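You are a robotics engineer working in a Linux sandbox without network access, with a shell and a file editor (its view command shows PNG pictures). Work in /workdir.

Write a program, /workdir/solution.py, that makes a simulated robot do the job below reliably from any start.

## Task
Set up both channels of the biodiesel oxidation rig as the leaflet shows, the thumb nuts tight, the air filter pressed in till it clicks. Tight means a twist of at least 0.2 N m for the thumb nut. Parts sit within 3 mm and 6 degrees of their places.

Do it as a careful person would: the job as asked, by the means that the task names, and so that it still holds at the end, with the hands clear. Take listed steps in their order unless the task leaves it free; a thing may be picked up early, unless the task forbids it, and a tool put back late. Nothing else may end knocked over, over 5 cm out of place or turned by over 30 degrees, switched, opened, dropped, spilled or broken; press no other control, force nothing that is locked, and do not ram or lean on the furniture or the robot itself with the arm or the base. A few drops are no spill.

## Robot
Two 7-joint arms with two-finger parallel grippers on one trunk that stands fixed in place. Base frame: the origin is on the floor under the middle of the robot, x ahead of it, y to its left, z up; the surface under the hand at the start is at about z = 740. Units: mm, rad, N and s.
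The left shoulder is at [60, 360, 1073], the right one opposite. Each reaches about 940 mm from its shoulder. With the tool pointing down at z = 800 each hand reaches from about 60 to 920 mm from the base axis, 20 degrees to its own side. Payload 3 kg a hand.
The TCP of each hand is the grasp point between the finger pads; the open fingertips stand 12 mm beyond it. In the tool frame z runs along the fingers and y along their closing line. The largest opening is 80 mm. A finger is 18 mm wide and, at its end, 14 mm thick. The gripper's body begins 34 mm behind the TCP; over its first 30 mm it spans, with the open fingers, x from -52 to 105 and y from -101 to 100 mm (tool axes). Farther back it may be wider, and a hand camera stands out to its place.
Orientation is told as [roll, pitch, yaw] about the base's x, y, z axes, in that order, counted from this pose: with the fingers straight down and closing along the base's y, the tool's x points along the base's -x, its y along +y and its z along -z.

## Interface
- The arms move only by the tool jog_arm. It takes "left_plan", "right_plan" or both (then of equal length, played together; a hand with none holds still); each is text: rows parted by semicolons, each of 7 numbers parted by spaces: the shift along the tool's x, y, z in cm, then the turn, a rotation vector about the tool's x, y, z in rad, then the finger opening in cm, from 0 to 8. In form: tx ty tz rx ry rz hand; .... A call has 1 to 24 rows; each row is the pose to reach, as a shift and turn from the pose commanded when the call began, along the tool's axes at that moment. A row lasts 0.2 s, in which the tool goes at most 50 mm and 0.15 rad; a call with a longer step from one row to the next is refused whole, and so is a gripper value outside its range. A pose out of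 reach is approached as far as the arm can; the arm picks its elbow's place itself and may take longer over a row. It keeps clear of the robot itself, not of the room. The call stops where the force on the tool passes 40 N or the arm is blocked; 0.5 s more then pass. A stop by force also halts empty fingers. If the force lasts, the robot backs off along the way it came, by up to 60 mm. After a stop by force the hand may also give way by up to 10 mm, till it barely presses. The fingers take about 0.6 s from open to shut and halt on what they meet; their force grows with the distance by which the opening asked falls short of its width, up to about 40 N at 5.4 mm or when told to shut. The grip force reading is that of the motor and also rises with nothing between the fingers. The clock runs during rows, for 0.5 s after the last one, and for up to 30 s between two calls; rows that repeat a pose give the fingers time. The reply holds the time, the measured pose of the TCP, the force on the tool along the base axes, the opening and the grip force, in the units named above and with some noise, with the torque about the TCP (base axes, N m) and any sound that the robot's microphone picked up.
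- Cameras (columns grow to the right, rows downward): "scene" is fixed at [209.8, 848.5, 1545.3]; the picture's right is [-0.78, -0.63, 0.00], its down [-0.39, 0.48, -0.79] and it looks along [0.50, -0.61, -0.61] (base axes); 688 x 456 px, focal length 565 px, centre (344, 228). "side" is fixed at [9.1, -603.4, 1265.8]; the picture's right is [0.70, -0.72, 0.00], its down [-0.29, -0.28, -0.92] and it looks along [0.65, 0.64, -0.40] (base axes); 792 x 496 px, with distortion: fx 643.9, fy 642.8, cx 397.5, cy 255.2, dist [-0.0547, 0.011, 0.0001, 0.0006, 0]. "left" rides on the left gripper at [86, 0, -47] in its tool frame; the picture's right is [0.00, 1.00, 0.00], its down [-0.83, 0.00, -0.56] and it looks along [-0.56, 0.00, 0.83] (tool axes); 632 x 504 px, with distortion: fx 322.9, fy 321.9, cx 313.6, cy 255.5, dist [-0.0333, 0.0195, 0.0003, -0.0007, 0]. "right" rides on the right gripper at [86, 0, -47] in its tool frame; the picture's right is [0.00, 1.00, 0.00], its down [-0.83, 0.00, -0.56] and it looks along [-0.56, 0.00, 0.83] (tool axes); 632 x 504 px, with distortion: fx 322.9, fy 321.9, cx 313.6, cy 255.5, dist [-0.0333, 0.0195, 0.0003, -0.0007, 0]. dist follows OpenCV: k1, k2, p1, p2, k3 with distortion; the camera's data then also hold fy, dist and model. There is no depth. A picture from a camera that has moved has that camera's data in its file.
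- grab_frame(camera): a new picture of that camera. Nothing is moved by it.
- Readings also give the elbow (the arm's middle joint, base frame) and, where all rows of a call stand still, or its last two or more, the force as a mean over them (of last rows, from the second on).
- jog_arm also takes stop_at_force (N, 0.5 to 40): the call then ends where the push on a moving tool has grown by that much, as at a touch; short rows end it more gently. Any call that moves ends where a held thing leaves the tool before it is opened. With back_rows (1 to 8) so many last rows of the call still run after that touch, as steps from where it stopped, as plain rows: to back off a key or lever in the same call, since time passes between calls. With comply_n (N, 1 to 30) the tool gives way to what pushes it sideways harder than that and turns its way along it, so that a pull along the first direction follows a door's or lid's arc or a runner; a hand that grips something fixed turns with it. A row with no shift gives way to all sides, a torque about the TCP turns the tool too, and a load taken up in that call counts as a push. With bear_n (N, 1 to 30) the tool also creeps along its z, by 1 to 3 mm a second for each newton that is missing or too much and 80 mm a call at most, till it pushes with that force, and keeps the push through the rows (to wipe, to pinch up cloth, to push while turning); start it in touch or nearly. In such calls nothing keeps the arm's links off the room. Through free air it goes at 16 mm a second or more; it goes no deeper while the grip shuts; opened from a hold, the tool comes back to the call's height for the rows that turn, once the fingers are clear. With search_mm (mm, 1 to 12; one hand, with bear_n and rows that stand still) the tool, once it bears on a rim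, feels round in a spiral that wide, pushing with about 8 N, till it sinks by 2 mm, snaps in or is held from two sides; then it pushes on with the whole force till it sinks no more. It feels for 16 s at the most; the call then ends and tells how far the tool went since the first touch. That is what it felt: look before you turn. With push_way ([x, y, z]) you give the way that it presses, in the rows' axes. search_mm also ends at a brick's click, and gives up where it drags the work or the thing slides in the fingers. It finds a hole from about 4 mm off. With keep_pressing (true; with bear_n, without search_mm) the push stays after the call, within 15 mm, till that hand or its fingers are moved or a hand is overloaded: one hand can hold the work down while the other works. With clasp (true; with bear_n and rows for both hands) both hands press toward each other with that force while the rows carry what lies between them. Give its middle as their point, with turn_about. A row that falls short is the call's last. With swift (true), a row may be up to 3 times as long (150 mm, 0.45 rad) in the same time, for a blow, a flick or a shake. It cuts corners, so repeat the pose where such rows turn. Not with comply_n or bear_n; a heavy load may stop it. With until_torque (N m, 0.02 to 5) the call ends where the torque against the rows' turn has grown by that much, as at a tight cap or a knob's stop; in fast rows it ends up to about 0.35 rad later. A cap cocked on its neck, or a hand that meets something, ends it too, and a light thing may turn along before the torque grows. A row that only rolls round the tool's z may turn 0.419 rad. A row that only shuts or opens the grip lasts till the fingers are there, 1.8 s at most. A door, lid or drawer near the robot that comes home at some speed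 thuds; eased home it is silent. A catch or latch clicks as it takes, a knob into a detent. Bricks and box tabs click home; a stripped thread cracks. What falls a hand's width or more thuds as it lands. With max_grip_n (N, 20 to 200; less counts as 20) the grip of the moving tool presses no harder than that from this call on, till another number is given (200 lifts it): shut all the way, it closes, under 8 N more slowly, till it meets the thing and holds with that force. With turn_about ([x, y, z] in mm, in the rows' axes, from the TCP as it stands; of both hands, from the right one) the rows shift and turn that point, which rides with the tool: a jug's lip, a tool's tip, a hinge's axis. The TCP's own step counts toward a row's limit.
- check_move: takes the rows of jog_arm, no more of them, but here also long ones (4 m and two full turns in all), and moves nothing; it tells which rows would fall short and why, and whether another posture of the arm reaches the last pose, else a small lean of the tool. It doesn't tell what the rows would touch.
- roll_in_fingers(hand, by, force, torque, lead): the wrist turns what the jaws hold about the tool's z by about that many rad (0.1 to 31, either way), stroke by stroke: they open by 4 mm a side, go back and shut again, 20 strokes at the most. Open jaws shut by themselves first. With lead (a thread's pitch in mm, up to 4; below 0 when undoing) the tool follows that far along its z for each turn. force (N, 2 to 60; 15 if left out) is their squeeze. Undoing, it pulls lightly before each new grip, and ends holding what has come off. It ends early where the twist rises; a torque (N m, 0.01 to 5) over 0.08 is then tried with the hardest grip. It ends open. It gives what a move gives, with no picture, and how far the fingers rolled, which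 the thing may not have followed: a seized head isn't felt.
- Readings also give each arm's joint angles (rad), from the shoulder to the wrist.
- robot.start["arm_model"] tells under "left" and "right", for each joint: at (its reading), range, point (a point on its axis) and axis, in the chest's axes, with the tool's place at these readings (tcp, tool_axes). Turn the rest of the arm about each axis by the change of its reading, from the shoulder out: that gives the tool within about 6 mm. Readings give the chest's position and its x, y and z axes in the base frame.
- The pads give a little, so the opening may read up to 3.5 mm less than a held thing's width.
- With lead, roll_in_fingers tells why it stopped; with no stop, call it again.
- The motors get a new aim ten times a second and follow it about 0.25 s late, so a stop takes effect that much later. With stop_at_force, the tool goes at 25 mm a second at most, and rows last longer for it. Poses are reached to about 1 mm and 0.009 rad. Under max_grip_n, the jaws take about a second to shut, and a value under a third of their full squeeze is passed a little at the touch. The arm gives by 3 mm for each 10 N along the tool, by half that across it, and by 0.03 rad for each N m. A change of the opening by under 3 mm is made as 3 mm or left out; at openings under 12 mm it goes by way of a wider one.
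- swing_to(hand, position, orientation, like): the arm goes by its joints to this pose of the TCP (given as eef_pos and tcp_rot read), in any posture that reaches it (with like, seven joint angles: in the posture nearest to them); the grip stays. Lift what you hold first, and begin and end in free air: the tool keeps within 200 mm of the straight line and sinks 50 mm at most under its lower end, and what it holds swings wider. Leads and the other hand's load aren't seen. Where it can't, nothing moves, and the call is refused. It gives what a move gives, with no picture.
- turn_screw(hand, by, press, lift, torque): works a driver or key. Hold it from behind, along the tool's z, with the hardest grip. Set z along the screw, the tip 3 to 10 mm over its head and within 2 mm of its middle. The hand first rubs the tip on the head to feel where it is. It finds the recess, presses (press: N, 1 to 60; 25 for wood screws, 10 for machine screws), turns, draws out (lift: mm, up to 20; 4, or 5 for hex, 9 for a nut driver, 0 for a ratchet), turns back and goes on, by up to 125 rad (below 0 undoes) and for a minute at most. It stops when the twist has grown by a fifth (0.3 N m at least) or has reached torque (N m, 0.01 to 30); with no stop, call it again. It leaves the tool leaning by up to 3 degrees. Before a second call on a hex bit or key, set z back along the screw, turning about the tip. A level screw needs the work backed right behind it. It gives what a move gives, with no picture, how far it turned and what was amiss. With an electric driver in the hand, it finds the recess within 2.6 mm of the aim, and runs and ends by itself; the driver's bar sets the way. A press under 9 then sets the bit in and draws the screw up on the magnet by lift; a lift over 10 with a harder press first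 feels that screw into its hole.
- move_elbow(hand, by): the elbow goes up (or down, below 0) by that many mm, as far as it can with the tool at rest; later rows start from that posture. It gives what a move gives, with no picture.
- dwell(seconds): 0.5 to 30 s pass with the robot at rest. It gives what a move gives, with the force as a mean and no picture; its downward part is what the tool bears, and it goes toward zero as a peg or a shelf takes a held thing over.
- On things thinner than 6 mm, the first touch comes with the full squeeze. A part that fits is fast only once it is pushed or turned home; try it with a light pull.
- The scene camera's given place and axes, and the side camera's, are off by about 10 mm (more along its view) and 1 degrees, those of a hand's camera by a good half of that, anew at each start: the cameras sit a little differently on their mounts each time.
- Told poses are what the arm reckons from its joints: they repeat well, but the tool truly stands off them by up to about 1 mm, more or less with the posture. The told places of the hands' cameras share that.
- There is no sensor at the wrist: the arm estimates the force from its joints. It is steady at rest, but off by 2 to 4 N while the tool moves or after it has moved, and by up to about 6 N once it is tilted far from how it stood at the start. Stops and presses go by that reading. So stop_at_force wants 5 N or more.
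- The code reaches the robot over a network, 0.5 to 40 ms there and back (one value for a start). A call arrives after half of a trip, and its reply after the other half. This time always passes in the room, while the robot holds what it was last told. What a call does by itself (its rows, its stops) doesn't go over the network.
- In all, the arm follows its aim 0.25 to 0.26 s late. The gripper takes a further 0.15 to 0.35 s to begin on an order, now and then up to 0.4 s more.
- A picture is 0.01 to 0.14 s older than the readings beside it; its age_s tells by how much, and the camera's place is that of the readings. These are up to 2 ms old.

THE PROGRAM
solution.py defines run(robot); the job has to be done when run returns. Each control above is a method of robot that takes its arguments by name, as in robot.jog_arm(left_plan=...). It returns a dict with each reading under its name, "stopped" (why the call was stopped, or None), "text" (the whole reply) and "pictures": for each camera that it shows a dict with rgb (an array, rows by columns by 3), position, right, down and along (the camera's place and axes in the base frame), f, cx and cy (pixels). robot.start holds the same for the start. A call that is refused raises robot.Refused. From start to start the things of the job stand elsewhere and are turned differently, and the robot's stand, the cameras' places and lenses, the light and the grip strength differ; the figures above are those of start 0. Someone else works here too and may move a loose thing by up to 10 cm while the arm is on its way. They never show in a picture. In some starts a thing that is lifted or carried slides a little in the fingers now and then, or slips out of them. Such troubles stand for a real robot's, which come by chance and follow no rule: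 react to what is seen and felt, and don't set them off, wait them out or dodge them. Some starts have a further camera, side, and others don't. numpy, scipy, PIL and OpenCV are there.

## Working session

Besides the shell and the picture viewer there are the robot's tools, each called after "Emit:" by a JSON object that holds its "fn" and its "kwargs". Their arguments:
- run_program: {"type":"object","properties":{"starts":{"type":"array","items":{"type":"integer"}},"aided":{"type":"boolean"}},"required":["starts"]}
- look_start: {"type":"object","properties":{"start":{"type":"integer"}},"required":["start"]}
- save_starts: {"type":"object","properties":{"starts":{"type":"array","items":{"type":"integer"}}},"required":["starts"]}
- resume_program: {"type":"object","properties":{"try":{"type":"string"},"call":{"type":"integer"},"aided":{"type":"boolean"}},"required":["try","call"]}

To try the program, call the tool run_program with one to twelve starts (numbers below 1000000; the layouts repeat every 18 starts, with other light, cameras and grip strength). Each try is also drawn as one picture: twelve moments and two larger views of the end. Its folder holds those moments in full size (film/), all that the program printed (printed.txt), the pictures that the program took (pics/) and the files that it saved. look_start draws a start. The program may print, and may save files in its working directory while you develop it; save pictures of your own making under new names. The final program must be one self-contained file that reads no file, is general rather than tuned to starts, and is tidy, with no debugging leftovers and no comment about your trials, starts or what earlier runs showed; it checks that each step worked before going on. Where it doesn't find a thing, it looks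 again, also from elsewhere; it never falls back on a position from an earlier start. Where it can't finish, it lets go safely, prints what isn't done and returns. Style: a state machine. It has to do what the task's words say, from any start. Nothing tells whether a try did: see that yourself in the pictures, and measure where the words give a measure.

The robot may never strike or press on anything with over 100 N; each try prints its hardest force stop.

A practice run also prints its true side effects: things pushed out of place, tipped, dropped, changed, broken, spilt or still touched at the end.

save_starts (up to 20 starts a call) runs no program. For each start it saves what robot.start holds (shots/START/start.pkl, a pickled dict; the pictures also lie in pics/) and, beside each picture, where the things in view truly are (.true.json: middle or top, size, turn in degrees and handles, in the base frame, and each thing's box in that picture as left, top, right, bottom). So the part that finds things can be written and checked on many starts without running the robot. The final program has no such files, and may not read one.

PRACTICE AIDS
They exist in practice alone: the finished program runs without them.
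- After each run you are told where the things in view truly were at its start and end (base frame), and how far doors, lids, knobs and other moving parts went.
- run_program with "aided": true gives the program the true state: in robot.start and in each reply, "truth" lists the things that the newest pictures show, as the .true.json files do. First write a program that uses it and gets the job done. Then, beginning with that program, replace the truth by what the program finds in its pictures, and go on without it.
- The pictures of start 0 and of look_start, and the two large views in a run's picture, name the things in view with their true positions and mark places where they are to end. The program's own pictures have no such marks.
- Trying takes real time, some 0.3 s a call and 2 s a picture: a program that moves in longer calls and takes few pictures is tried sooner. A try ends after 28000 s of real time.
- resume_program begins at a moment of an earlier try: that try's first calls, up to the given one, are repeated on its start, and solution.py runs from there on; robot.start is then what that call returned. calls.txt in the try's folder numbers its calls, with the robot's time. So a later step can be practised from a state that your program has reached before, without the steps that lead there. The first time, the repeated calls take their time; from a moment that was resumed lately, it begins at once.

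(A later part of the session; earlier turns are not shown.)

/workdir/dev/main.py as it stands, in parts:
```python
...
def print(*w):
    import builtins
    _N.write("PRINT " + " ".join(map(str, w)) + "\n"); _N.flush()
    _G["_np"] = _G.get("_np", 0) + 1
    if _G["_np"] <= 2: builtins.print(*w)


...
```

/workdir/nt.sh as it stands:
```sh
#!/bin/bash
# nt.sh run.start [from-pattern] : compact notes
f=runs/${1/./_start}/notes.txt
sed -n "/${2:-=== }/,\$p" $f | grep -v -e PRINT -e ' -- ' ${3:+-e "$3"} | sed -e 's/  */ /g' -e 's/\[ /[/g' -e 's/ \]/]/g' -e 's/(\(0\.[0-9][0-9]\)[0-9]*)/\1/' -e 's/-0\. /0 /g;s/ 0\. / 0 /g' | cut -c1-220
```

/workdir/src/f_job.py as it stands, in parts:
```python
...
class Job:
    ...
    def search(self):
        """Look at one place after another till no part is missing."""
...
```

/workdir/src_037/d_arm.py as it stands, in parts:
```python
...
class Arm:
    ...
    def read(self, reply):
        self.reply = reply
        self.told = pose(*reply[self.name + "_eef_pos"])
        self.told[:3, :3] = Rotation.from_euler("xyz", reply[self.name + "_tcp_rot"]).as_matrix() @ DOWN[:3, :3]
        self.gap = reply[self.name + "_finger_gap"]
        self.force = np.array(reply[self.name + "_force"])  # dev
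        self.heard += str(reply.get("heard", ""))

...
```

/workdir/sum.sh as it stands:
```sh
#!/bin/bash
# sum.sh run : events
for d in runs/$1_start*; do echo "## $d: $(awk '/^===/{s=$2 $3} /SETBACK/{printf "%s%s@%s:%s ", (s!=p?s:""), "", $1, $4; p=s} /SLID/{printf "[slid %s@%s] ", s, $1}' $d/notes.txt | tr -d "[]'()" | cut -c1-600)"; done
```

Emit:
{"fn": "run_program", "kwargs": {"starts": [121,122,123,124,125,126,127,128]}}

```text
start 121: the program ran to its end; ended at 941 s after 354 calls; force stops 0; side effects: none; picture: runs/038_start121/film.png
truly, at the start (base frame, mm): heat sleeve middle [665.0, 243.0, 769.0], turned -82.0 degrees; reaction tube middle [775.0, 407.0, 806.0], turned -90.0 degrees; measuring cup middle [671.0, 421.0, 775.0], turned -60.0 degrees; cup cover middle [581.0, 280.0, 752.0], turned -102.0 degrees; tube head middle [587.0, 181.0, 747.0], turned 119.0 degrees; air lance middle [780.0, 300.0, 817.0], turned 0.0 degrees; electrode middle [757.0, -160.0, 788.0], turned -90.0 degrees; vapour bridge middle [807.0, -190.0, 796.0], turned -90.0 degrees; heat sleeve middle [685.0, -133.0, 769.0], turned -97.0 degrees; reaction tube middle [775.0, 347.0, 806.0], turned -90.0 degrees; measuring cup middle [603.0, -292.0, 775.0], turned -99.0 degrees; cup cover middle [599.0, -190.0, 752.0], turned 113.0 degrees; tube head middle [557.0, -94.0, 747.0], turned -74.0 degrees; air lance middle [780.0, 258.0, 817.0], turned 0.0 degrees; electrode middle [757.0, -210.0, 788.0], turned -90.0 degrees; vapour bridge middle [807.0, -290.0, 796.0], turned -90.0 degrees
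truly, at the end (base frame, mm): heat sleeve middle [725.0, 92.0, 779.0], turned -120.0 degrees; reaction tube middle [725.0, 92.0, 813.0], turned -157.0 degrees; measuring cup middle [726.0, 167.0, 830.0], turned -118.0 degrees; cup cover middle [726.0, 156.0, 870.0], turned -91.0 degrees; tube head middle [725.0, 104.0, 874.0], turned 89.0 degrees; air lance middle [751.0, 85.0, 850.0], turned 0.0 degrees; electrode middle [726.0, 176.0, 857.0], turned -125.0 degrees; vapour bridge middle [726.0, 127.0, 895.0], turned -91.0 degrees; heat sleeve middle [725.0, 8.0, 779.0], turned -130.0 degrees; reaction tube middle [725.0, 8.0, 813.0], turned -74.0 degrees; measuring cup middle [725.0, -67.0, 830.0], turned -56.0 degrees; cup cover middle [725.0, -57.0, 870.0], turned 90.0 degrees; tube head middle [725.0, -5.0, 874.0], turned -91.0 degrees; air lance middle [750.0, 15.0, 850.0], turned 1.0 degrees; electrode middle [725.0, -77.0, 857.0], turned -23.0 degrees; vapour bridge middle [725.0, -28.0, 895.0], turned 90.0 degrees

start 122: the program ran to its end; ended at 940 s after 361 calls; force stops 0; side effects: none; picture: runs/038_start122/film.png
truly, at the start (base frame, mm): heat sleeve middle [665.0, 304.0, 769.0], turned -104.0 degrees; reaction tube middle [775.0, 407.0, 806.0], turned -90.0 degrees; measuring cup middle [608.0, 404.0, 775.0], turned -111.0 degrees; cup cover middle [575.0, 276.0, 752.0], turned -96.0 degrees; tube head middle [560.0, 152.0, 747.0], turned 100.0 degrees; air lance middle [780.0, 300.0, 817.0], turned 0.0 degrees; electrode middle [757.0, -160.0, 788.0], turned -90.0 degrees; vapour bridge middle [807.0, -190.0, 796.0], turned -90.0 degrees; heat sleeve middle [697.0, -168.0, 769.0], turned -64.0 degrees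; reaction tube middle [775.0, 347.0, 806.0], turned -90.0 degrees; measuring cup middle [685.0, -303.0, 775.0], turned -88.0 degrees; cup cover middle [591.0, -212.0, 752.0], turned 105.0 degrees; tube head middle [639.0, -56.0, 747.0], turned -61.0 degrees; air lance middle [780.0, 258.0, 817.0], turned 0.0 degrees; electrode middle [757.0, -210.0, 788.0], turned -90.0 degrees; vapour bridge middle [807.0, -290.0, 796.0], turned -90.0 degrees
truly, at the end (base frame, mm): heat sleeve middle [725.0, 91.0, 779.0], turned -161.0 degrees; reaction tube middle [725.0, 91.0, 813.0], turned -158.0 degrees; measuring cup middle [726.0, 167.0, 830.0], turned -168.0 degrees; cup cover middle [726.0, 156.0, 870.0], turned -91.0 degrees; tube head middle [725.0, 104.0, 874.0], turned 89.0 degrees; air lance middle [750.0, 84.0, 850.0], turned 0.0 degrees; electrode middle [726.0, 177.0, 857.0], turned -73.0 degrees; vapour bridge middle [725.0, 127.0, 895.0], turned -91.0 degrees; heat sleeve middle [725.0, 7.0, 779.0], turned -19.0 degrees; reaction tube middle [725.0, 7.0, 813.0], turned -75.0 degrees; measuring cup middle [724.0, -67.0, 830.0], turned -44.0 degrees; cup cover middle [724.0, -56.0, 870.0], turned 89.0 degrees; tube head middle [725.0, -5.0, 874.0], turned -91.0 degrees; air lance middle [751.0, 15.0, 850.0], turned 1.0 degrees; electrode middle [724.0, -76.0, 857.0], turned -22.0 degrees; vapour bridge middle [725.0, -27.0, 895.0], turned 89.0 degrees

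start 123: the program ran to its end; ended at 950 s after 363 calls; force stops 0; side effects: none; picture: runs/038_start123/film.png
truly, at the start (base frame, mm): heat sleeve middle [677.0, 260.0, 769.0], turned -103.0 degrees; reaction tube middle [775.0, 407.0, 806.0], turned -90.0 degrees; measuring cup middle [690.0, 439.0, 775.0], turned -94.0 degrees; cup cover middle [595.0, 362.0, 752.0], turned -122.0 degrees; tube head middle [605.0, 248.0, 747.0], turned 86.0 degrees; air lance middle [780.0, 300.0, 817.0], turned 0.0 degrees; electrode middle [757.0, -160.0, 788.0], turned -90.0 degrees; vapour bridge middle [807.0, -190.0, 796.0], turned -90.0 degrees; heat sleeve middle [680.0, -176.0, 769.0], turned -99.0 degrees; reaction tube middle [775.0, 347.0, 806.0], turned -90.0 degrees; measuring cup middle [563.0, -294.0, 775.0], turned -115.0 degrees; cup cover middle [574.0, -181.0, 752.0], turned 95.0 degrees; tube head middle [577.0, -83.0, 747.0], turned -85.0 degrees; air lance middle [780.0, 258.0, 817.0], turned 0.0 degrees; electrode middle [757.0, -210.0, 788.0], turned -90.0 degrees; vapour bridge middle [807.0, -290.0, 796.0], turned -90.0 degrees
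truly, at the end (base frame, mm): heat sleeve middle [725.0, 92.0, 779.0], turned -156.0 degrees; reaction tube middle [724.0, 92.0, 813.0], turned -156.0 degrees; measuring cup middle [726.0, 167.0, 830.0], turned -154.0 degrees; cup cover middle [726.0, 156.0, 870.0], turned -90.0 degrees; tube head middle [724.0, 104.0, 874.0], turned 90.0 degrees; air lance middle [750.0, 85.0, 850.0], turned 0.0 degrees; electrode middle [726.0, 175.0, 857.0], turned -72.0 degrees; vapour bridge middle [725.0, 127.0, 895.0], turned -91.0 degrees; heat sleeve middle [726.0, 8.0, 779.0], turned -53.0 degrees; reaction tube middle [725.0, 7.0, 813.0], turned -75.0 degrees; measuring cup middle [725.0, -67.0, 830.0], turned -73.0 degrees; cup cover middle [725.0, -56.0, 870.0], turned 90.0 degrees; tube head middle [725.0, -5.0, 874.0], turned -90.0 degrees; air lance middle [750.0, 15.0, 850.0], turned 1.0 degrees; electrode middle [726.0, -76.0, 857.0], turned -22.0 degrees; vapour bridge middle [725.0, -27.0, 895.0], turned 90.0 degrees

start 124: the program ran to its end; ended at 959 s after 372 calls; force stops 0; side effects: none; picture: runs/038_start124/film.png
truly, at the start (base frame, mm): heat sleeve middle [704.0, 262.0, 769.0], turned -89.0 degrees; reaction tube middle [775.0, 407.0, 806.0], turned -90.0 degrees; measuring cup middle [672.0, 402.0, 775.0], turned -101.0 degrees; cup cover middle [597.0, 308.0, 752.0], turned -114.0 degrees; tube head middle [602.0, 184.0, 747.0], turned 84.0 degrees; air lance middle [780.0, 300.0, 817.0], turned 0.0 degrees; electrode middle [757.0, -160.0, 788.0], turned -90.0 degrees; vapour bridge middle [807.0, -190.0, 796.0], turned -90.0 degrees; heat sleeve middle [706.0, -176.0, 769.0], turned -88.0 degrees; reaction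 tube middle [775.0, 347.0, 806.0], turned -90.0 degrees; measuring cup middle [664.0, -331.0, 775.0], turned -107.0 degrees; cup cover middle [576.0, -241.0, 752.0], turned 81.0 degrees; tube head middle [611.0, -119.0, 747.0], turned -106.0 degrees; air lance middle [780.0, 258.0, 817.0], turned 0.0 degrees; electrode middle [757.0, -210.0, 788.0], turned -90.0 degrees; vapour bridge middle [807.0, -290.0, 796.0], turned -90.0 degrees
truly, at the end (base frame, mm): heat sleeve middle [725.0, 92.0, 779.0], turned -180.0 degrees; reaction tube middle [725.0, 93.0, 813.0], turned -158.0 degrees; measuring cup middle [726.0, 167.0, 830.0], turned -158.0 degrees; cup cover middle [726.0, 156.0, 870.0], turned -90.0 degrees; tube head middle [725.0, 105.0, 874.0], turned 90.0 degrees; air lance middle [750.0, 85.0, 850.0], turned -1.0 degrees; electrode middle [726.0, 177.0, 857.0], turned -126.0 degrees; vapour bridge middle [725.0, 127.0, 895.0], turned -91.0 degrees; heat sleeve middle [724.0, 8.0, 779.0], turned -38.0 degrees; reaction tube middle [725.0, 8.0, 813.0], turned -74.0 degrees; measuring cup middle [725.0, -66.0, 830.0], turned -60.0 degrees; cup cover middle [725.0, -56.0, 870.0], turned 89.0 degrees; tube head middle [725.0, -4.0, 874.0], turned -91.0 degrees; air lance middle [751.0, 15.0, 850.0], turned 0.0 degrees; electrode middle [725.0, -75.0, 857.0], turned -22.0 degrees; vapour bridge middle [725.0, -26.0, 895.0], turned 91.0 degrees

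start 125: the program ran to its end; ended at 964 s after 374 calls; force stops 0; side effects: none; picture: runs/038_start125/film.png
truly, at the start (base frame, mm): heat sleeve middle [676.0, 285.0, 769.0], turned -77.0 degrees; reaction tube middle [775.0, 407.0, 806.0], turned -90.0 degrees; measuring cup middle [624.0, 429.0, 775.0], turned -104.0 degrees; cup cover middle [575.0, 278.0, 752.0], turned -89.0 degrees; tube head middle [591.0, 190.0, 747.0], turned 80.0 degrees; air lance middle [780.0, 300.0, 817.0], turned 0.0 degrees; electrode middle [757.0, -160.0, 788.0], turned -90.0 degrees; vapour bridge middle [807.0, -190.0, 796.0], turned -90.0 degrees; heat sleeve middle [681.0, -186.0, 769.0], turned -108.0 degrees; reaction tube middle [775.0, 347.0, 806.0], turned -90.0 degrees; measuring cup middle [656.0, -305.0, 775.0], turned -89.0 degrees; cup cover middle [566.0, -250.0, 752.0], turned 102.0 degrees; tube head middle [584.0, -63.0, 747.0], turned -58.0 degrees; air lance middle [780.0, 258.0, 817.0], turned 0.0 degrees; electrode middle [757.0, -210.0, 788.0], turned -90.0 degrees; vapour bridge middle [807.0, -290.0, 796.0], turned -90.0 degrees
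truly, at the end (base frame, mm): heat sleeve middle [725.0, 92.0, 779.0], turned -133.0 degrees; reaction tube middle [724.0, 92.0, 813.0], turned -159.0 degrees; measuring cup middle [725.0, 167.0, 830.0], turned -173.0 degrees; cup cover middle [725.0, 156.0, 870.0], turned -90.0 degrees; tube head middle [725.0, 105.0, 874.0], turned 89.0 degrees; air lance middle [750.0, 85.0, 850.0], turned -1.0 degrees; electrode middle [725.0, 175.0, 857.0], turned -125.0 degrees; vapour bridge middle [725.0, 127.0, 895.0], turned -90.0 degrees; heat sleeve middle [725.0, 8.0, 779.0], turned -60.0 degrees; reaction tube middle [726.0, 8.0, 813.0], turned -77.0 degrees; measuring cup middle [724.0, -67.0, 830.0], turned -44.0 degrees; cup cover middle [724.0, -56.0, 870.0], turned 87.0 degrees; tube head middle [725.0, -5.0, 874.0], turned -92.0 degrees; air lance middle [751.0, 15.0, 850.0], turned 0.0 degrees; electrode middle [723.0, -75.0, 857.0], turned -25.0 degrees; vapour bridge middle [725.0, -27.0, 895.0], turned 88.0 degrees

start 126: the program ran to its end; ended at 965 s after 373 calls; force stops 0; side effects: none; picture: runs/038_start126/film.png
truly, at the start (base frame, mm): heat sleeve middle [668.0, 232.0, 769.0], turned -104.0 degrees; reaction tube middle [775.0, 407.0, 806.0], turned -90.0 degrees; measuring cup middle [609.0, 402.0, 775.0], turned -86.0 degrees; cup cover middle [580.0, 318.0, 752.0], turned -95.0 degrees; tube head middle [568.0, 178.0, 747.0], turned 124.0 degrees; air lance middle [780.0, 300.0, 817.0], turned 0.0 degrees; electrode middle [757.0, -160.0, 788.0], turned -90.0 degrees; vapour bridge middle [807.0, -190.0, 796.0], turned -90.0 degrees; heat sleeve middle [686.0, -180.0, 769.0], turned -109.0 degrees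; reaction tube middle [775.0, 347.0, 806.0], turned -90.0 degrees; measuring cup middle [596.0, -307.0, 775.0], turned -93.0 degrees; cup cover middle [591.0, -207.0, 752.0], turned 109.0 degrees; tube head middle [605.0, -97.0, 747.0], turned -49.0 degrees; air lance middle [780.0, 258.0, 817.0], turned 0.0 degrees; electrode middle [757.0, -210.0, 788.0], turned -90.0 degrees; vapour bridge middle [807.0, -290.0, 796.0], turned -90.0 degrees
truly, at the end (base frame, mm): heat sleeve middle [725.0, 92.0, 779.0], turned -72.0 degrees; reaction tube middle [725.0, 92.0, 813.0], turned -158.0 degrees; measuring cup middle [724.0, 167.0, 830.0], turned -143.0 degrees; cup cover middle [725.0, 156.0, 870.0], turned -88.0 degrees; tube head middle [725.0, 104.0, 874.0], turned 89.0 degrees; air lance middle [750.0, 85.0, 850.0], turned 0.0 degrees; electrode middle [724.0, 176.0, 857.0], turned -125.0 degrees; vapour bridge middle [725.0, 127.0, 895.0], turned -90.0 degrees; heat sleeve middle [725.0, 8.0, 779.0], turned -61.0 degrees; reaction tube middle [726.0, 8.0, 813.0], turned -74.0 degrees; measuring cup middle [724.0, -67.0, 830.0], turned -46.0 degrees; cup cover middle [724.0, -56.0, 870.0], turned 88.0 degrees; tube head middle [726.0, -4.0, 874.0], turned -91.0 degrees; air lance middle [751.0, 15.0, 850.0], turned -1.0 degrees; electrode middle [723.0, -75.0, 857.0], turned -24.0 degrees; vapour bridge middle [725.0, -27.0, 895.0], turned 88.0 degrees

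start 127: the program ran to its end; ended at 1128 s after 415 calls; force stops 1, the hardest at 40 N; side effects: none; picture: runs/038_start127/film.png
truly, at the start (base frame, mm): heat sleeve middle [688.0, 245.0, 769.0], turned -97.0 degrees; reaction tube middle [775.0, 407.0, 806.0], turned -90.0 degrees; measuring cup middle [652.0, 408.0, 775.0], turned -83.0 degrees; cup cover middle [592.0, 290.0, 752.0], turned -106.0 degrees; tube head middle [563.0, 179.0, 747.0], turned 111.0 degrees; air lance middle [780.0, 300.0, 817.0], turned 0.0 degrees; electrode middle [757.0, -160.0, 788.0], turned -90.0 degrees; vapour bridge middle [807.0, -190.0, 796.0], turned -90.0 degrees; heat sleeve middle [682.0, -164.0, 769.0], turned -86.0 degrees; reaction tube middle [775.0, 347.0, 806.0], turned -90.0 degrees; measuring cup middle [635.0, -313.0, 775.0], turned -94.0 degrees; cup cover middle [590.0, -179.0, 752.0], turned 67.0 degrees; tube head middle [586.0, -79.0, 747.0], turned -89.0 degrees; air lance middle [780.0, 258.0, 817.0], turned 0.0 degrees; electrode middle [757.0, -210.0, 788.0], turned -90.0 degrees; vapour bridge middle [807.0, -290.0, 796.0], turned -90.0 degrees
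truly, at the end (base frame, mm): heat sleeve middle [724.0, 92.0, 779.0], turned 142.0 degrees; reaction tube middle [724.0, 92.0, 813.0], turned -156.0 degrees; measuring cup middle [726.0, 167.0, 830.0], turned -140.0 degrees; cup cover middle [726.0, 156.0, 870.0], turned -90.0 degrees; tube head middle [725.0, 105.0, 874.0], turned 88.0 degrees; air lance middle [750.0, 85.0, 850.0], turned 0.0 degrees; electrode middle [725.0, 176.0, 857.0], turned -73.0 degrees; vapour bridge middle [725.0, 127.0, 895.0], turned -91.0 degrees; heat sleeve middle [725.0, 8.0, 779.0], turned -39.0 degrees; reaction tube middle [726.0, 9.0, 813.0], turned -75.0 degrees; measuring cup middle [725.0, -66.0, 830.0], turned -48.0 degrees; cup cover middle [725.0, -56.0, 870.0], turned 90.0 degrees; tube head middle [725.0, -4.0, 874.0], turned -91.0 degrees; air lance middle [750.0, 15.0, 850.0], turned 0.0 degrees; electrode middle [726.0, -76.0, 857.0], turned -22.0 degrees; vapour bridge middle [726.0, -26.0, 895.0], turned 90.0 degrees

start 128: the program ran to its end; ended at 1237 s after 404 calls; force stops 0; side effects: none; picture: runs/038_start128/film.png
truly, at the start (base frame, mm): heat sleeve middle [703.0, 276.0, 769.0], turned -101.0 degrees; reaction tube middle [775.0, 407.0, 806.0], turned -90.0 degrees; measuring cup middle [646.0, 418.0, 775.0], turned -111.0 degrees; cup cover middle [612.0, 293.0, 752.0], turned -89.0 degrees; tube head middle [557.0, 164.0, 747.0], turned 91.0 degrees; air lance middle [780.0, 300.0, 817.0], turned 0.0 degrees; electrode middle [757.0, -160.0, 788.0], turned -90.0 degrees; vapour bridge middle [807.0, -190.0, 796.0], turned -90.0 degrees; heat sleeve middle [696.0, -159.0, 769.0], turned -92.0 degrees; reaction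 tube middle [775.0, 347.0, 806.0], turned -90.0 degrees; measuring cup middle [673.0, -237.0, 775.0], turned -93.0 degrees; cup cover middle [592.0, -223.0, 752.0], turned 95.0 degrees; tube head middle [579.0, -71.0, 747.0], turned -60.0 degrees; air lance middle [780.0, 258.0, 817.0], turned 0.0 degrees; electrode middle [757.0, -210.0, 788.0], turned -90.0 degrees; vapour bridge middle [807.0, -290.0, 796.0], turned -90.0 degrees
truly, at the end (base frame, mm): heat sleeve middle [725.0, 92.0, 779.0], turned 166.0 degrees; reaction tube middle [725.0, 92.0, 813.0], turned -158.0 degrees; measuring cup middle [725.0, 167.0, 830.0], turned -170.0 degrees; cup cover middle [726.0, 156.0, 870.0], turned -90.0 degrees; tube head middle [725.0, 104.0, 874.0], turned 89.0 degrees; air lance middle [750.0, 85.0, 850.0], turned 1.0 degrees; electrode middle [726.0, 175.0, 857.0], turned -125.0 degrees; vapour bridge middle [725.0, 127.0, 895.0], turned -90.0 degrees; heat sleeve middle [725.0, 8.0, 779.0], turned -48.0 degrees; reaction tube middle [726.0, 8.0, 813.0], turned -75.0 degrees; measuring cup middle [725.0, -67.0, 830.0], turned -56.0 degrees; cup cover middle [725.0, -56.0, 870.0], turned 90.0 degrees; tube head middle [726.0, -4.0, 874.0], turned -91.0 degrees; air lance middle [751.0, 15.0, 850.0], turned 0.0 degrees; electrode middle [725.0, -75.0, 857.0], turned -22.0 degrees; vapour bridge middle [726.0, -27.0, 895.0], turned 90.0 degrees
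```

```bash
cd /workdir; ./sum.sh 038; grep -h -E "pulled|rolled" runs/038_start*/notes.txt | sed -e 's/  */ /g' -e 's/\[ /[/g' | cut -c1-120 | head -70
```

```text
## runs/038_start121: slid cover,1@175 slid cover,1@177 
## runs/038_start122: head,-1@209:choose slid bridge,-1@355 
## runs/038_start123: slid head,1@189 head,-1@204:choose 
## runs/038_start124: slid tube,-1@99 slid cover,1@173 cover,1@174:put_back slid cover,1@187 head,1@204:choose slid head,1@212 slid lance,1@309 slid electrode,1@323 
## runs/038_start125: cup,1@119:search head,1@196:choose 
## runs/038_start126: slid sleeve,-1@71 slid cover,-1@158 slid cover,-1@160 slid cover,1@177 slid cover,1@179 slid head,1@196 head,-1@211:choose slid head,-1@219 slid head,-1@223 slid head,-1@225 slid electrode,1@318 
## runs/038_start127: slid cover,-1@161 cover,-1@162:put_back slid cover,1@197 head,-1@229:choose slid head,-1@237 @244:reseat nut,1@292:back_off slid nut,1@295 @296:recover @296:search 
## runs/038_start128: head,-1@205:approach @208:search nut,-1@260:search slid bridge,1@379 
 232 pulled [0. 0. 0.] [-2.1 -0.5 -1. ] [-0.65 0.35 5.92] stopped in row 5 (right hand): the force on the tool changed b
 236 rolled 16.00 False 2.63 [-0.31 0.57 8. ] 
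 238 rolled 15.71 False -0.49 [-0.81 1.58 3.9 ] 
 240 rolled 3.51 True -1.29 [-0.75 1.22 -0.2 ] 
 258 pulled [0.1 -0. -0. ] [0.5 -3.3 -6.8] [-0.86 0.21 4.13] None
 262 rolled 16.00 False 0.94 [-0.21 0.42 -2.35] snap
 264 rolled 16.00 False -2.24 [0.07 0.24 -2.75] snap
 266 rolled 5.38 True -3.31 [-0.19 0.2 -0.05] snap
 237 pulled [0. 0. 0.] [-2.3 -3.5 -8.6] [-0.48 0.26 4.24] None
 241 rolled 16.00 False 1.06 [0.06 -0.66 -2.79] 
 243 rolled 15.71 False -2.07 [-0.22 0.12 -1.89] 
 245 rolled 4.10 True -2.89 [-0.13 -0.25 0.41] 
 263 pulled [0. 0. 0.] [-1.6 -0.5 -7.1] [-0.06 0.6 5.72] None
 267 rolled 16.00 False 2.54 [0.22 0.11 3.5 ] snap
 269 rolled 16.00 False -0.65 [0.17 0.18 1.2 ] snap
 271 rolled 2.15 True -1.44 [0.26 0.33 0. ] snap
 236 pulled [-0. -0.1 -0. ] [-3.3 -5.6 -5.9] [0.06 -1.49 5.53] None
 240 rolled 16.00 False 2.34 [-0.22 0.32 1.08] 
 242 rolled 15.71 False -0.78 [0.15 -0.99 0.18] 
 244 rolled 4.22 True -1.62 [-0.24 0.03 -1.12] 
 262 pulled [0. 0. 0.] [-4.1 -1.9 -5.9] [-0.64 0.19 4.81] None
 266 rolled 16.00 False 1.62 [0. 0.07 -2.26] snap
 268 rolled 16.00 False -1.56 [0.37 0.02 -0.56] snap
 270 rolled 5.10 True -2.58 [-0.31 -0.02 -0.46] snap
 251 pulled [-0. 0. 0.1] [-1.6 -3.4 -4.8] [-0.15 -0.04 5.06] None
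 255 rolled 16.00 False 1.78 [-0. -0.23 -0.42] 
 257 rolled 15.88 False -1.38 [-0. -0.09 -2.32] 
 259 rolled 5.18 True -2.41 [-0.27 -0.11 -0.72] 
 277 pulled [0. 0. 0.] [-0.7 -6. -6.5] [-0.99 0.61 5.23] None
 281 rolled 16.00 False 2.05 [-0.4 0.16 2.25] snap
 283 rolled 16.00 False -1.14 [-0.41 0.33 -0.05] snap
 285 rolled 3.19 True -1.93 [-0.17 0.09 0.05] snap
 247 pulled [-0. -0.1 0. ] [1.2 -2.5 -1. ] [-0.77 0.71 5.36] stopped in row 5 (right hand): the force on the tool change
 251 rolled 16.00 False 2.18 [0.17 -0.68 1.46] 
 253 rolled 15.88 False -0.98 [-0.1 0.23 -1.54] 
 255 rolled 3.93 True -1.78 [0.09 -0.54 -0.34] 
 273 pulled [-0. -0.1 -0. ] [-2.3 0.4 0.1] [-1.69 -0.23 5.17] stopped in row 5 (left hand): the force on the tool change
 277 rolled 16.00 False 1.99 [-0.02 -0.2 3.37] snap
 279 rolled 16.00 False -1.20 [-0.7 0.58 0.07] snap
 281 rolled 3.58 True -1.99 [-0.33 -0.18 0.47] snap
 243 pulled [0. 0. 0.] [-1.5 -2.2 -4. ] [-0.86 0.43 5.38] None
 247 rolled 16.00 False 2.19 [-0.21 -0.05 0.52] 
 249 rolled 15.71 False -0.93 [-0.22 -0.57 -0.88] 
 251 rolled 4.01 True -1.73 [-0.43 -0.35 0.02] 
 269 pulled [0. 0. 0.] [-1.2 -0.9 0.5] [-2.59 0.11 4.57] stopped in row 5 (left hand): the force on the tool changed by 
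 273 rolled 16.00 False 1.38 [-1.14 0.04 1.9 ] snap
 275 rolled 16.00 False -1.80 [-0.55 0.06 -2.5 ] snap
 277 rolled 4.21 True -2.64 [-0.93 -0.77 0.6 ] snap
 266 pulled [-0.1 -0.1 -0. ] [-0.4 0.3 2.1] [-1.5 0.37 6.77] stopped in row 5 (right hand): the force on the tool change
 270 rolled 16.00 False 3.59 [-0.69 -0.51 2.62] 
 272 rolled 16.00 False 0.40 [-0.54 -0.82 1.32] 
 274 rolled 10.93 True -1.77 [-0.24 -0.42 -0.08] 
 313 pulled [0. 0. 0.] [5. -2.3 -4.3] [0.25 -0.47 6.47] None
 317 rolled 16.00 False 3.29 [0.03 -0.51 1.2 ] snap
 319 rolled 16.00 False 0.11 [-0.41 -0.1 -0.11] snap
 321 rolled 14.78 True -2.83 [-0. -0.45 0.49] snap
 246 pulled [0. 0. 0.] [-1.4 -3. -4.5] [-0.44 0.31 4.64] None
 250 rolled 16.00 False 1.45 [-0.18 -0.06 -1.04] 
 252 rolled 15.71 False -1.67 [0.1 -0.11 -1.14] 
 254 rolled 12.57 False -4.17 [-0.35 0.79 -1.54] 
 256 rolled 15.71 False -7.30 [0.12 0.6 -1.34] 
 258 rolled 12.57 False -9.80 [-0.78 1.05 -1.04] 
 277 pulled [-0.1 0. -0. ] [6.7 3.4 0.4] [-1.07 1.21 -2.37] None
 281 rolled 5.51 True -3.57 [-0.55 -0.59 -4.07] 
 299 pulled [0. 0. 0.] [0.1 -6.6 -6.1] [-1.28 -0.03 6.11] None
 303 rolled 16.00 False 2.82 [-0.58 0.6 0.93] snap
 305 rolled 16.00 False -0.36 [-0.28 0.21 -0.37] snap
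 307 rolled 4.03 True -1.16 [-0.19 0.53 0.33] snap
```

```bash
cd /workdir && ./nt.sh 038.127 "=== \[('nut', 1)" | grep -v -e " look " -e refit -e " try " -e "review" -e patches | cut -c1-190 | sed -n 1,26p; for c in 289 290 291 292 293; do awk -v c="#$c" '$1==c{p=1;print;next} /^#/{p=0} p' runs/038_start127/log.txt | grep -E "^#|left_eef|left_tcp|left_force|left_wrist_t|left_finger|STOPPED|heard|left joints" | cut -c1-260 | tr '\n' ' ' | sed -e 's/left_//g' | cut -c1-620; echo; done
```

```text
=== [('nut', 1)] call 277 t=676
 277 plan nut left seat 7.59 [594.53 96.74 755.92] -0.44 [725.34 127.03 896.92] -1.57 0.00
 281 located 0.96 [-0.23 0.29 0 0. 0 0.]
 283 down True [0.01 -0.01 0.35 0 0 0.]
 284 gap 24.90 [0.4 -0.5 0.6]
 285 gripped [0.85] [54.] [0.75 -0.34 0.02 0 0. -0.24] [-0.77 0.12 0.41]
 287 in hand 0.83 0.83 [-0.01 0.02 -0.06 -0.1 -1.47 -0.01] [0. 0.03 -0.05 -0.12 -6.58 -0.21] 
 288 hover [0.29 0.57 14.84]
 289 lowered True [-0.21 -0.14 7.64] [-1.5 0.5 1.8]
 292 BLOCKED row 1 steps farther than a row can; nothing moved None
 292 SETBACK 1 back_off
 295 in hand 0.15 0.93 [-0.01 0 -0.02 0.02 -0.24 0.] [0.03 0.03 3.43 -0.12 2.72 -0.16] SLID
 296 SETBACK 2 recover
 296 SETBACK 3 search
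 302 search ['nut'] [724.26 128.63 824.92] 3
 302 found nut [725.22 127.11 895.17] 0.00 evidence 10.72
=== [('nut', 1)] call 302 t=720
 302 plan nut left seat 7.59 [725.19 127.09 904.17] -0.35 [725.34 127.03 896.92] -1.57 0.00
 304 located 0.98 [0.01 -0.05 -0.01 -1.21 0.05 0.]
 306 down True [-0.21 0.1 0 0 0 -0.]
 307 gap 24.90 [0.6 -0.5 -0.2]
 308 gripped [1.] [53.] [-0.11 -0.01 0 0 0. 0.06] [0.23 0.21 -0.08]
 309 lowered True [-0.2 -0.07 7.27] [1.3 0.1 -0.2]
 313 pulled [0. 0 0.] [5. -2.3 -4.3] [0.25 -0.47 6.47] None
 317 rolled 16.00 False 3.29 [0.03 -0.51 1.2] snap
 319 rolled 16.00 False 0.11 [-0.41 -0.1 -0.11] snap
#289 jog_arm {'plan': '11 rows .. -0.01395 -0.00759 1.99627 -0.00059 -0.00037 0.00146 0.00000', 'stop_at_force': 8} eef_pos: [725.0, 127.7, 904.7] tcp_rot: [-0.002, 0.002, -1.574] force: [-1.5, 0.5, 1.8] wrist_torque: [0.05, -0.03, 0.01] finger_gap: 24.6 left joints allow a turn about the tool's z of: [2.967, -3.142] STOPPED=stopped in row 7 (left hand): the force on the tool changed by as much as was asked; the commanded pose now lies on the row's line, as far along as the tool got KEYS=["left joints allow a turn about the tool's z of", 'stopped in row 7 (left hand)'] 

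#290 jog_arm {'plan': '23 rows .. -0.15664 -0.00068 -0.00002 0.00043 0.00125 -2.77254 0.00000', 'bear_n': 5} eef_pos: [725.5, 128.2, 902.9] tcp_rot: [0.0, 0.003, 1.18] force: [-2.5, 2.4, 6.2] wrist_torque: [0.23, 0.12, -0.77] finger_gap: 23.8 left joints allow a turn about the tool's z of: [5.585, -0.524] STOPPED=None KEYS=["left joints allow a turn about the tool's z of"] 

#291 jog_arm {'plan': '23 rows .. -0.14740 0.05410 0.00000 -0.00043 -0.00126 2.79846 0.00000', 'bear_n': 5} eef_pos: [725.1, 126.5, 902.3] tcp_rot: [0.004, -0.002, -1.594] force: [0.3, -5.4, 5.8] wrist_torque: [0.24, 0.02, 0.11] finger_gap: 23.2 left joints allow a turn about the tool's z of: [2.793, -3.316] STOPPED=None KEYS=["left joints allow a turn about the tool's z of"] 

#292 jog_arm {'plan': '14 rows .. 0.24471 0.13069 -0.05970 0.00208 -0.00503 1.80530 0.00000', 'bear_n': 5} 

#293 jog_arm {'plan': '3 rows .. -0.01042 0.01796 -4.49995 -0.00000 -0.00000 0.00000 0.00000'} eef_pos: [725.0, 127.3, 906.9] tcp_rot: [-0.005, -0.002, -1.59] force: [6.0, -1.3, -2.3] wrist_torque: [0.06, -0.01, -0.03] finger_gap: 23.2 left joints allow a turn about the tool's z of: [2.793, -3.316] STOPPED=stopped in row 3 (left hand): the force on the tool passed its limit at 40 N (the readings are from after the stop); the commanded pose is now the measured one KEYS=["left joints allow a turn about the tool's z of", 'stops so far', 'stopped in row 3 (l 
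```

```bash
cd /workdir && ./nt.sh 038.128 "=== \[('nut', -1)" | grep -v -e " look " -e refit -e " try " -e "review" -e patches | cut -c1-150 | sed -n 8,32p; for c in 252 254 256 258 281; do awk -v c="#$c" '$1==c{p=1;print;next} /^#/{p=0} p' runs/038_start128/log.txt | grep -v -E "^left_|joint|elbow|chest|^$|tcp_rot|grasp|^#|KEYS" | cut -c1-300 | tr '\n' ' ' | sed -e 's/right_//g' | cut -c1-620; echo; done
```

```text
 241 hover [-0.09 -0.68 15.74]
 242 lowered True [0.05 -0.19 7.84] [1.3 -1.5 0.2]
 246 pulled [0. 0 0.] [-1.4 -3. -4.5] [-0.44 0.31 4.64] None
 250 rolled 16.00 False 1.45 [-0.18 -0.06 -1.04] 
 252 rolled 15.71 False -1.67 [0.1 -0.11 -1.14] 
 254 rolled 12.57 False -4.17 [-0.35 0.79 -1.54] 
 256 rolled 15.71 False -7.30 [0.12 0.6 -1.34] 
 258 rolled 12.57 False -9.80 [-0.78 1.05 -1.04] 
 260 SETBACK 1 search
 266 search ['nut'] [724.16 -26.49 824.7] 3
 266 found nut [724.95 -27.58 887.66] 0.00 evidence 12.23
=== [('nut', -1)] call 266 t=784
 266 plan nut right seat 7.84 [724.95 -27.61 896.66] 1.52 [724.93 -27.49 896.7] 1.52 0.00
 268 located 0.92 [-0.02 0.13 -0.01 0.86 1.69 -0.]
 270 down True [-0.01 -0.09 -0.12 0 0 -0.]
 271 gap 24.50 [1.2 0.5 -0.2]
 272 gripped [0.86] [57.] [0.04 0.35 0.01 0 0. -0.02] [-0.37 -0.04 0.5]
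 273 lowered True [-0.18 0.58 -0.37] [1. 0.5 -0.2]
 277 pulled [-0.1 0 -0.] [6.7 3.4 0.4] [-1.07 1.21 -2.37] None
 281 rolled 5.51 True -3.57 [-0.55 -0.59 -4.07] 
 284 check 0.95 82.00 [0.03 -0.13 -0.05 0.97 -0.78 0.]
=== [('nut', 1)] call 284 t=882
 284 plan nut left seat 7.79 [558.04 101.15 755.7] -0.48 [725.49 126.51 896.7] -1.53 0.00
 287 located 0.94 [-0.44 0.07 0 0. 0 0.]
 289 down True [-0.16 -0.66 0.51 0 0. 0.]
time_s: 566.5 eef_pos: [724.9, -26.9, 895.7] force: [0.1, 0.3, 1.1] mean force: [0.06, 0.27, 1.1] wrist_torque: [-0.12, -0.07, 0.1] finger_gap: 37.8 fingers rolled: 15.708 strokes: 6 

time_s: 634.6 eef_pos: [724.6, -25.9, 895.3] force: [1.0, -1.6, -2.3] mean force: [1.03, -1.51, -2.37] wrist_torque: [0.18, 0.03, 0.04] finger_gap: 37.8 fingers rolled: 12.566 strokes: 6 

time_s: 708.6 eef_pos: [725.1, -26.0, 895.5] force: [-0.6, -0.9, -0.8] mean force: [-1.12, -1.31, -0.45] wrist_torque: [0.09, -0.18, 0.08] finger_gap: 37.8 fingers rolled: 15.708 strokes: 6 

time_s: 770.5 eef_pos: [724.2, -25.8, 895.8] force: [1.3, -0.7, -0.8] mean force: [2.57, -0.11, -0.64] wrist_torque: [0.01, 0.09, 0.0] finger_gap: 37.8 fingers rolled: 12.566 strokes: 5 

time_s: 878.9 eef_pos: [724.5, -27.4, 892.9] force: [1.0, -1.6, -0.2] mean force: [0.82, -1.47, -0.32] wrist_torque: [0.14, -0.04, 0.03] finger_gap: 59.5 fingers rolled: 5.515 strokes: 6 stopped: the twist at the wrist rose to the torque asked for 
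```

```bash
cd /workdir && awk -v c="#254" '$1==c{p=1;print;next} /^#/{p=0} p' runs/038_start128/log.txt | grep -v -E "^left_|chest|^$" | cut -c1-250; python3 - <<'EOF'
import re,glob
for f in sorted(glob.glob('/workdir/runs/0[23][0-9]_start*/log.txt')):
    if not re.search(r'runs/0(26|31|38|36)',f): continue
    B=re.split(r'\n(?=#\d+ )',open(f).read()); t0=0; out=[]
    for b in B:
        t=re.search(r'time_s: ([\d.]+)',b)
        if 'roll_in_fingers' in b[:30]:
            r=re.search(r'fingers rolled: ([\d.]+)',b); s=re.search(r'strokes: (\d+)',b); st=re.search(r'\nstopped: (.*)',b); h=re.search(r'heard: (.*)',b)
            if r: out.append('%.1f/%s/%.0fs%s%s'%(float(r[1]),s[1],float(t[1])-t0,' T |' if st and 'torque asked' in st[1] else (' ['+st[1][:40]+']' if st else ''),' HEARD '+h[1] if h else ''))
        if t: t0=float(t[1])
    if out: print(f[14:-8].replace('_start','.'),' '.join(out))
EOF
```

```text
#254 roll_in_fingers {'hand': 'right', 'by': 16, 'force': 15, 'torque': 0.45, 'lead': 1.25}
time_s: 634.6
right_eef_pos: [724.6, -25.9, 895.3]
right_tcp_rot: [0.0, -0.002, -1.353]
right_force: [1.0, -1.6, -2.3]
right_mean force: [1.03, -1.51, -2.37]
right_wrist_torque: [0.18, 0.03, 0.04]
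right_finger_gap: 37.8
right_grasp_force: 0.2
right_joint angles: [0.602, 0.817, -0.19, 1.309, 0.161, 1.031, 1.74]
right_elbow: [303.9, -211.2, 1230.0]
fingers rolled: 12.566
strokes: 6
STOPPED=None KEYS=['fingers rolled', 'strokes']
026.100 16.0/7/62s 16.0/7/63s 9.3/8/69s T | 16.0/7/64s 16.0/7/63s 8.6/6/51s T |
026.101 16.0/7/63s 16.0/7/63s 7.3/5/42s T | 16.0/7/63s 16.0/7/63s 6.4/5/39s T |
026.102 16.0/7/64s 16.0/7/64s 10.4/6/51s T | 16.0/7/64s 16.0/7/64s 9.1/7/62s T |
026.104 16.0/7/63s 16.0/7/63s 10.9/6/54s T | 16.0/7/63s 16.0/7/63s 9.3/6/51s T |
026.105 16.0/7/63s 16.0/7/62s 7.4/5/39s T | 16.0/7/61s 16.0/7/63s 16.0/7/69s 2.4/4/28s T |
026.106 16.0/7/63s 16.0/7/64s 7.7/5/40s T | 16.0/7/62s 16.0/7/63s 9.4/6/52s T |
026.107 16.0/7/64s 16.0/7/65s 10.5/6/52s T | 16.0/7/64s 16.0/7/66s 7.0/5/40s T |
031.103 16.0/7/64s 16.0/7/64s 7.4/5/40s T | 16.0/7/63s 16.0/7/63s 9.2/7/60s T |
031.108 16.0/7/62s 16.0/7/62s 6.9/5/38s T | 16.0/7/61s 16.0/7/63s 16.0/6/70s 11.1/6/64s T |
031.109 16.0/7/63s 16.0/7/64s 7.5/5/40s T | 16.0/7/63s 16.0/7/64s 10.8/7/61s T |
031.110 16.0/7/64s 16.0/7/63s 8.5/6/50s T | 16.0/7/63s 16.0/7/63s 6.6/5/39s T |
031.111 16.0/7/63s 16.0/7/64s 6.9/5/40s T | 16.0/7/62s 16.0/7/64s 10.2/6/52s T |
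031.112 16.0/7/64s 16.0/7/63s 10.5/6/50s T | 16.0/7/62s 16.0/7/62s 9.1/6/51s T |
031.113 16.0/7/63s 16.0/7/65s 7.4/5/40s T | 16.0/7/64s 16.0/7/64s 9.0/6/51s T |
031.114 16.0/7/64s 16.0/7/64s 6.4/5/39s T | 16.0/7/63s 16.0/7/64s 12.7/8/72s T |
036.6 16.0/6/63s 15.7/6/62s 1.6/4/34s T |
036.7 16.0/6/62s 15.9/6/62s 11.1/7/74s T |
038.121 16.0/6/63s 15.7/6/63s 3.5/4/37s T | 16.0/6/63s 16.0/6/63s 5.4/4/41s T |
038.122 16.0/6/63s 15.7/6/63s 4.1/5/47s T | 16.0/6/65s 16.0/6/64s 2.1/3/28s T |
038.123 16.0/6/62s 15.7/6/61s 4.2/4/37s T | 16.0/6/61s 16.0/6/61s 5.1/4/39s T |
038.124 16.0/6/62s 15.9/6/61s 5.2/4/39s T | 16.0/6/61s 16.0/6/61s 3.2/4/37s T |
038.125 16.0/6/61s 15.9/6/61s 3.9/4/38s T | 16.0/6/61s 16.0/6/61s 3.6/4/37s T |
038.126 16.0/6/62s 15.7/6/61s 4.0/4/36s T | 16.0/6/61s 16.0/6/62s 4.2/4/36s T |
038.127 16.0/6/63s 16.0/6/65s 10.9/7/77s T | 16.0/6/63s 16.0/6/64s 14.8/7/81s T |
038.128 16.0/6/62s 15.7/6/62s 12.6/6/67s 15.7/6/73s 12.6/5/60s 5.5/6/58s T | 16.0/6/62s 16.0/6/62s 4.0/4/38s T |
```

```bash
cd /workdir && python3 - <<'EOF'
import re,glob
for f in sorted(glob.glob('/workdir/runs/038_start*/log.txt')):
    B=re.split(r'\n(?=#\d+ )',open(f).read()); out=[]
    for b in B:
        if "'bear_n': 5" in b[:200] and 'time_s' in b:
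            h='left' if 'left_plan' in b[:60] else 'right'
            g=lambda k: re.search(h+'_'+k+r': (.*)',b)[1]
            out.append('%s %s|%s|%s'%(h[0],eval(g('wrist_torque'))[2],g('grasp_force'),g('finger_gap')))
    print(f[14:-8].replace('_start','.'),'  '.join(out))
EOF
grep -c -i crack runs/038_start*/log.txt
```

```text
038.121 r -0.45|37.0|24.8  r 0.01|37.0|24.8  r -0.13|36.8|24.8  l -0.4|36.8|23.4  l 0.25|36.8|23.4  l 0.25|37.1|23.4
038.122 r -0.27|42.9|23.4  r -0.11|42.9|23.4  r -0.1|43.4|23.4  l -0.03|43.3|24.5  l 0.11|43.3|24.1  l -0.08|42.6|24.1
038.123 r -0.24|28.0|24.8  r 0.13|27.7|24.6  r 0.1|28.1|23.5  l -0.18|27.9|24.6  l 0.01|27.8|24.6  l -0.06|27.6|24.6
038.124 r 0.0|24.8|25.1  r 0.26|24.9|25.1  r 0.13|25.7|25.1  l -0.15|25.2|24.8  l -0.04|25.3|24.5  l 0.02|24.8|24.5
038.125 r -0.07|28.9|23.8  r 0.0|29.4|23.5  r -0.02|29.5|23.5  l -0.01|28.7|24.4  l 0.13|29.1|24.2  l 0.03|29.4|24.0
038.126 r -0.08|26.9|23.8  r -0.13|27.0|23.5  r -0.17|27.5|23.5  l -0.14|27.0|25.2  l 0.14|26.8|25.2  l 0.07|27.2|25.2
038.127 r -0.71|49.3|23.5  r -0.06|49.0|23.2  r -0.13|49.0|23.2  l -0.77|48.9|23.8  l 0.11|49.0|23.2  l -0.03|49.6|24.9  l 0.0|48.7|24.9  l -0.01|48.6|24.9
038.128 r 0.02|34.3|24.5  r 0.08|34.2|24.5  r 0.02|33.6|24.2  r 0.02|34.0|23.6  r 0.6|34.4|24.5  r 0.42|33.9|25.1  l -0.23|34.0|25.1  l 0.13|33.7|25.1  l 0.09|34.4|25.1
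runs/038_start121/log.txt:0
runs/038_start122/log.txt:0
runs/038_start123/log.txt:0
runs/038_start124/log.txt:0
runs/038_start125/log.txt:0
runs/038_start126/log.txt:0
runs/038_start127/log.txt:0
runs/038_start128/log.txt:0
```

```bash
cd /workdir && ls -d runs/03[345]*; for r in runs/03[345]*; do echo "# $r"; cut -c1-200 $r/printed.txt | head -24; done; tail -60 runs/035*/solution.py 2>/dev/null | head -70
```

```text
runs/033_start118
runs/034_start118
runs/035_start118
# runs/033_start118
START time_s: 648.1
left_eef_pos: [725.0, 127.4, 904.5]
left_tcp_rot: [0.0, -0.007, -1.484]
left_force: [-0.1, -2.2, -5.2]
left_wrist_torque: [0.01, -0.18, -0.04]
left_finger_gap: 25.0
left_grasp_force: 34.3
left_joint angles: [-0.29, 0.853, 0.822, 1.518, -0.675, 1.068, -0.791]
left_elbow: [340.8, 381.0, 1238.0]
right_eef_pos: [441.2, -471.0, 1051.7]
right_tcp_rot: [0.0, -0.002, 0.005]
right_force: [-0.1, 0.0, 1.2]
right_wrist_torque: [0.25, 0.27, 0.19]
right_finger_gap: 34.5
right_grasp_force: 0.0
right_joint angles: [-0.131, -0.445, -0.145, 2.574, -0.073, 1.007, -0.229]
right_elbow: [-4.0, -364.0, 1393.1]
left joints allow a turn about the tool's z of: [2.967, -3.142]
chest position: [0.1, -0.2, 1073.0]
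chest axes: [[1.0, 0.0, -0.0001], [0.0, 1.0, 0.0001], [0.0001, -0.0001, 1.0]]
stopped in row 7 (left hand): the force on the tool changed by as much as was asked; the commanded pose now lies on the row's line, as far along as the tool got
ROLL time_s: 670.1
left_eef_pos: [724.8, 131.5, 910.7]
left_tcp_rot: [-0.005, -0.007, -0.965]
# runs/034_start118
655.9 [724.6, 132.7, 913.2] [0.0, 0.002, 2.197] [0.2, 0.4, -0.5] [0.05, -0.08, -0.07] 39.3 0.0 2.601 2 None None
657.4 [724.6, 132.6, 913.2] [0.0, 0.002, 2.197] [0.1, 0.4, -0.4] [0.04, -0.09, -0.08] 39.3 0.0 None None None None
# runs/035_start118
dwell 649.6 [725.6, 128.1, 907.0] [0.0, -0.005, -1.482] [0.4, -0.8, -1.1] [0.25, -1.04, -1.35] [0.18, -0.11, -0.01] 25.0 34.1 None None None None
bear 650.9 [725.3, 127.5, 904.5] [0.002, -0.009, -1.482] [0.6, -0.1, 4.2] [-0.18, -0.32, 2.65] [-0.02, -0.04, 0.17] 25.0 33.4 None None None None
back 653.8 [725.0, 126.8, 904.3] [-0.003, -0.003, 0.913] [-0.1, -1.0, 5.1] None [-0.04, -0.02, 0.05] 25.0 33.4 None None None None
fwd 655.6 [724.5, 127.1, 904.1] [-0.002, -0.002, -0.281] [-2.9, -0.1, 6.1] None [0.08, 0.1, -0.01] 25.0 33.8 None None None None
pull 657.1 [724.6, 127.2, 904.1] [-0.002, 0.0, -0.281] [-0.2, -2.3, -2.9] None [0.08, 0.01, -0.01] 25.0 33.6 None None None None
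dwell 658.1 [724.6, 127.2, 904.1] [-0.002, 0.0, -0.281] [-0.3, -2.4, -2.8] [-0.19, -2.29, -3.01] [0.07, 0.0, 0.0] 25.0 34.0 None None None None
bear 659.8 [724.6, 127.1, 904.1] [0.002, -0.002, -0.283] [-2.6, -0.8, 4.1] [-2.82, -0.9, 4.28] [0.21, 0.07, 0.0] 25.0 34.0 None None None None
fwd 661.5 [725.0, 127.2, 904.0] [0.002, -0.003, -1.48] [-4.7, 1.0, 4.4] None [0.11, -0.01, 0.14] 25.0 34.4 None None None None
pull 663.0 [725.0, 127.2, 904.0] [0.002, -0.003, -1.482] [-1.9, -0.9, -5.1] None [0.09, -0.11, 0.13] 25.0 34.1 None None None None
dwell 664.0 [725.0, 127.2, 904.0] [0.002, -0.003, -1.482] [-1.9, -0.9, -5.1] [-1.92, -0.87, -5.04] [0.07, -0.08, 0.14] 25.0 34.1 None None None None
bear 665.7 [725.0, 127.2, 904.0] [0.002, -0.003, -1.482] [-5.3, 0.8, 4.1] [-5.28, 0.79, 4.37] [0.08, 0.02, 0.15] 25.0 34.4 None None None None
fwd 667.4 [725.4, 127.0, 903.7] [-0.002, -0.003, -2.681] [-3.0, -0.9, 4.4] None [0.12, -0.1, 0.01] 25.0 33.6 None None None None
pull 668.9 [725.4, 127.0, 903.7] [-0.002, -0.003, -2.681] [0.4, -3.1, -4.0] None [0.12, -0.12, 0.02] 25.0 34.3 None None None None
dwell 669.9 [725.4, 127.0, 903.7] [0.0, -0.003, -2.681] [1.0, -3.9, -4.7] [0.25, -2.96, -3.86] [0.18, -0.13, -0.01] 25.0 33.9 None None None None
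bear 671.6 [725.4, 127.0, 903.7] [-0.002, -0.003, -2.681] [-2.9, -1.1, 5.5] [-2.54, -1.32, 4.68] [0.08, -0.04, 0.0] 25.0 34.0 None None None None
fwd 673.4 [725.3, 126.6, 903.4] [0.005, 0.004, 2.396] [-3.6, -0.2, 4.1] None [-0.16, -0.15, 0.05] 25.0 33.8 None None None None
pull 674.9 [725.3, 126.6, 903.4] [0.007, 0.004, 2.394] [-0.4, -1.9, -3.6] None [-0.24, -0.11, 0.06] 25.0 34.0 None None None None
dwell 675.9 [725.3, 126.6, 903.4] [0.009, 0.004, 2.394] [-0.3, -1.9, -3.4] [-0.42, -1.91, -3.46] [-0.26, -0.09, 0.04] 25.0 33.7 None None None None
bear 677.6 [725.3, 126.6, 903.4] [0.009, 0.004, 2.394] [-3.2, -0.4, 5.9] [-2.82, -0.52, 4.56] [-0.24, 0.0, 0.06] 25.0 34.0 None None None None
open 679.6 [725.3, 126.6, 903.4] [0.009, 0.004, 2.394] [-0.6, 1.3, -1.0] [-0.69, 1.18, -1.11] [-0.09, -0.11, 0.07] 35.0 0.1 None None None None
roll 717.9 [725.3, 127.3, 901.7] [-0.002, 0.0, -2.461] [-0.1, 0.2, -2.1] [-0.08, 0.32, -2.03] [0.13, -0.14, 0.12] 40.1 0.1 7.994 4 None None
def short(t,r):
    print(t,r["time_s"], r["left_eef_pos"], r["left_tcp_rot"], r["left_force"], r.get("left_mean force"), r["left_wrist_torque"], r["left_finger_gap"], r["left_grasp_force"], r.get("fingers rolled"), r.get("strokes"), str(r["stopped"])[:40], r.get("heard"))
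def run(robot):
    def rows(L): return "; ".join("0 0 %.3f 0 0 %.3f 0"%r for r in L)
    def pull():
        r=robot.jog_arm(left_plan=rows([(-0.1*k,0) for k in range(1,6)]),stop_at_force=8); short("pull",r)
        short("dwell",robot.dwell(seconds=0.5))
    short("dwell",robot.dwell(seconds=1))
    short("bear",robot.jog_arm(left_plan=rows([(0,0)]*4),bear_n=5))
    short("back",robot.jog_arm(left_plan=rows([(0,-0.2*k) for k in range(1,13)]),bear_n=5))
    robot.grab_frame(camera="left")
    for k in range(4):
        short("fwd",robot.jog_arm(left_plan=rows([(0,0.2*k) for k in range(1,7)]),bear_n=5))
        pull()
        short("bear",robot.jog_arm(left_plan=rows([(0,0)]*6),bear_n=5))
    robot.grab_frame(camera="left")
    short("open",robot.jog_arm(left_plan="0 0 0 0 0 0 3.5; 0 0 0 0 0 0 3.5; 0 0 0 0 0 0 3.5"))
    r = robot.roll_in_fingers(hand="left", by=8, force=15, torque=0.45, lead=1.25)
    short("roll",r)
    robot.grab_frame(camera="left")
```

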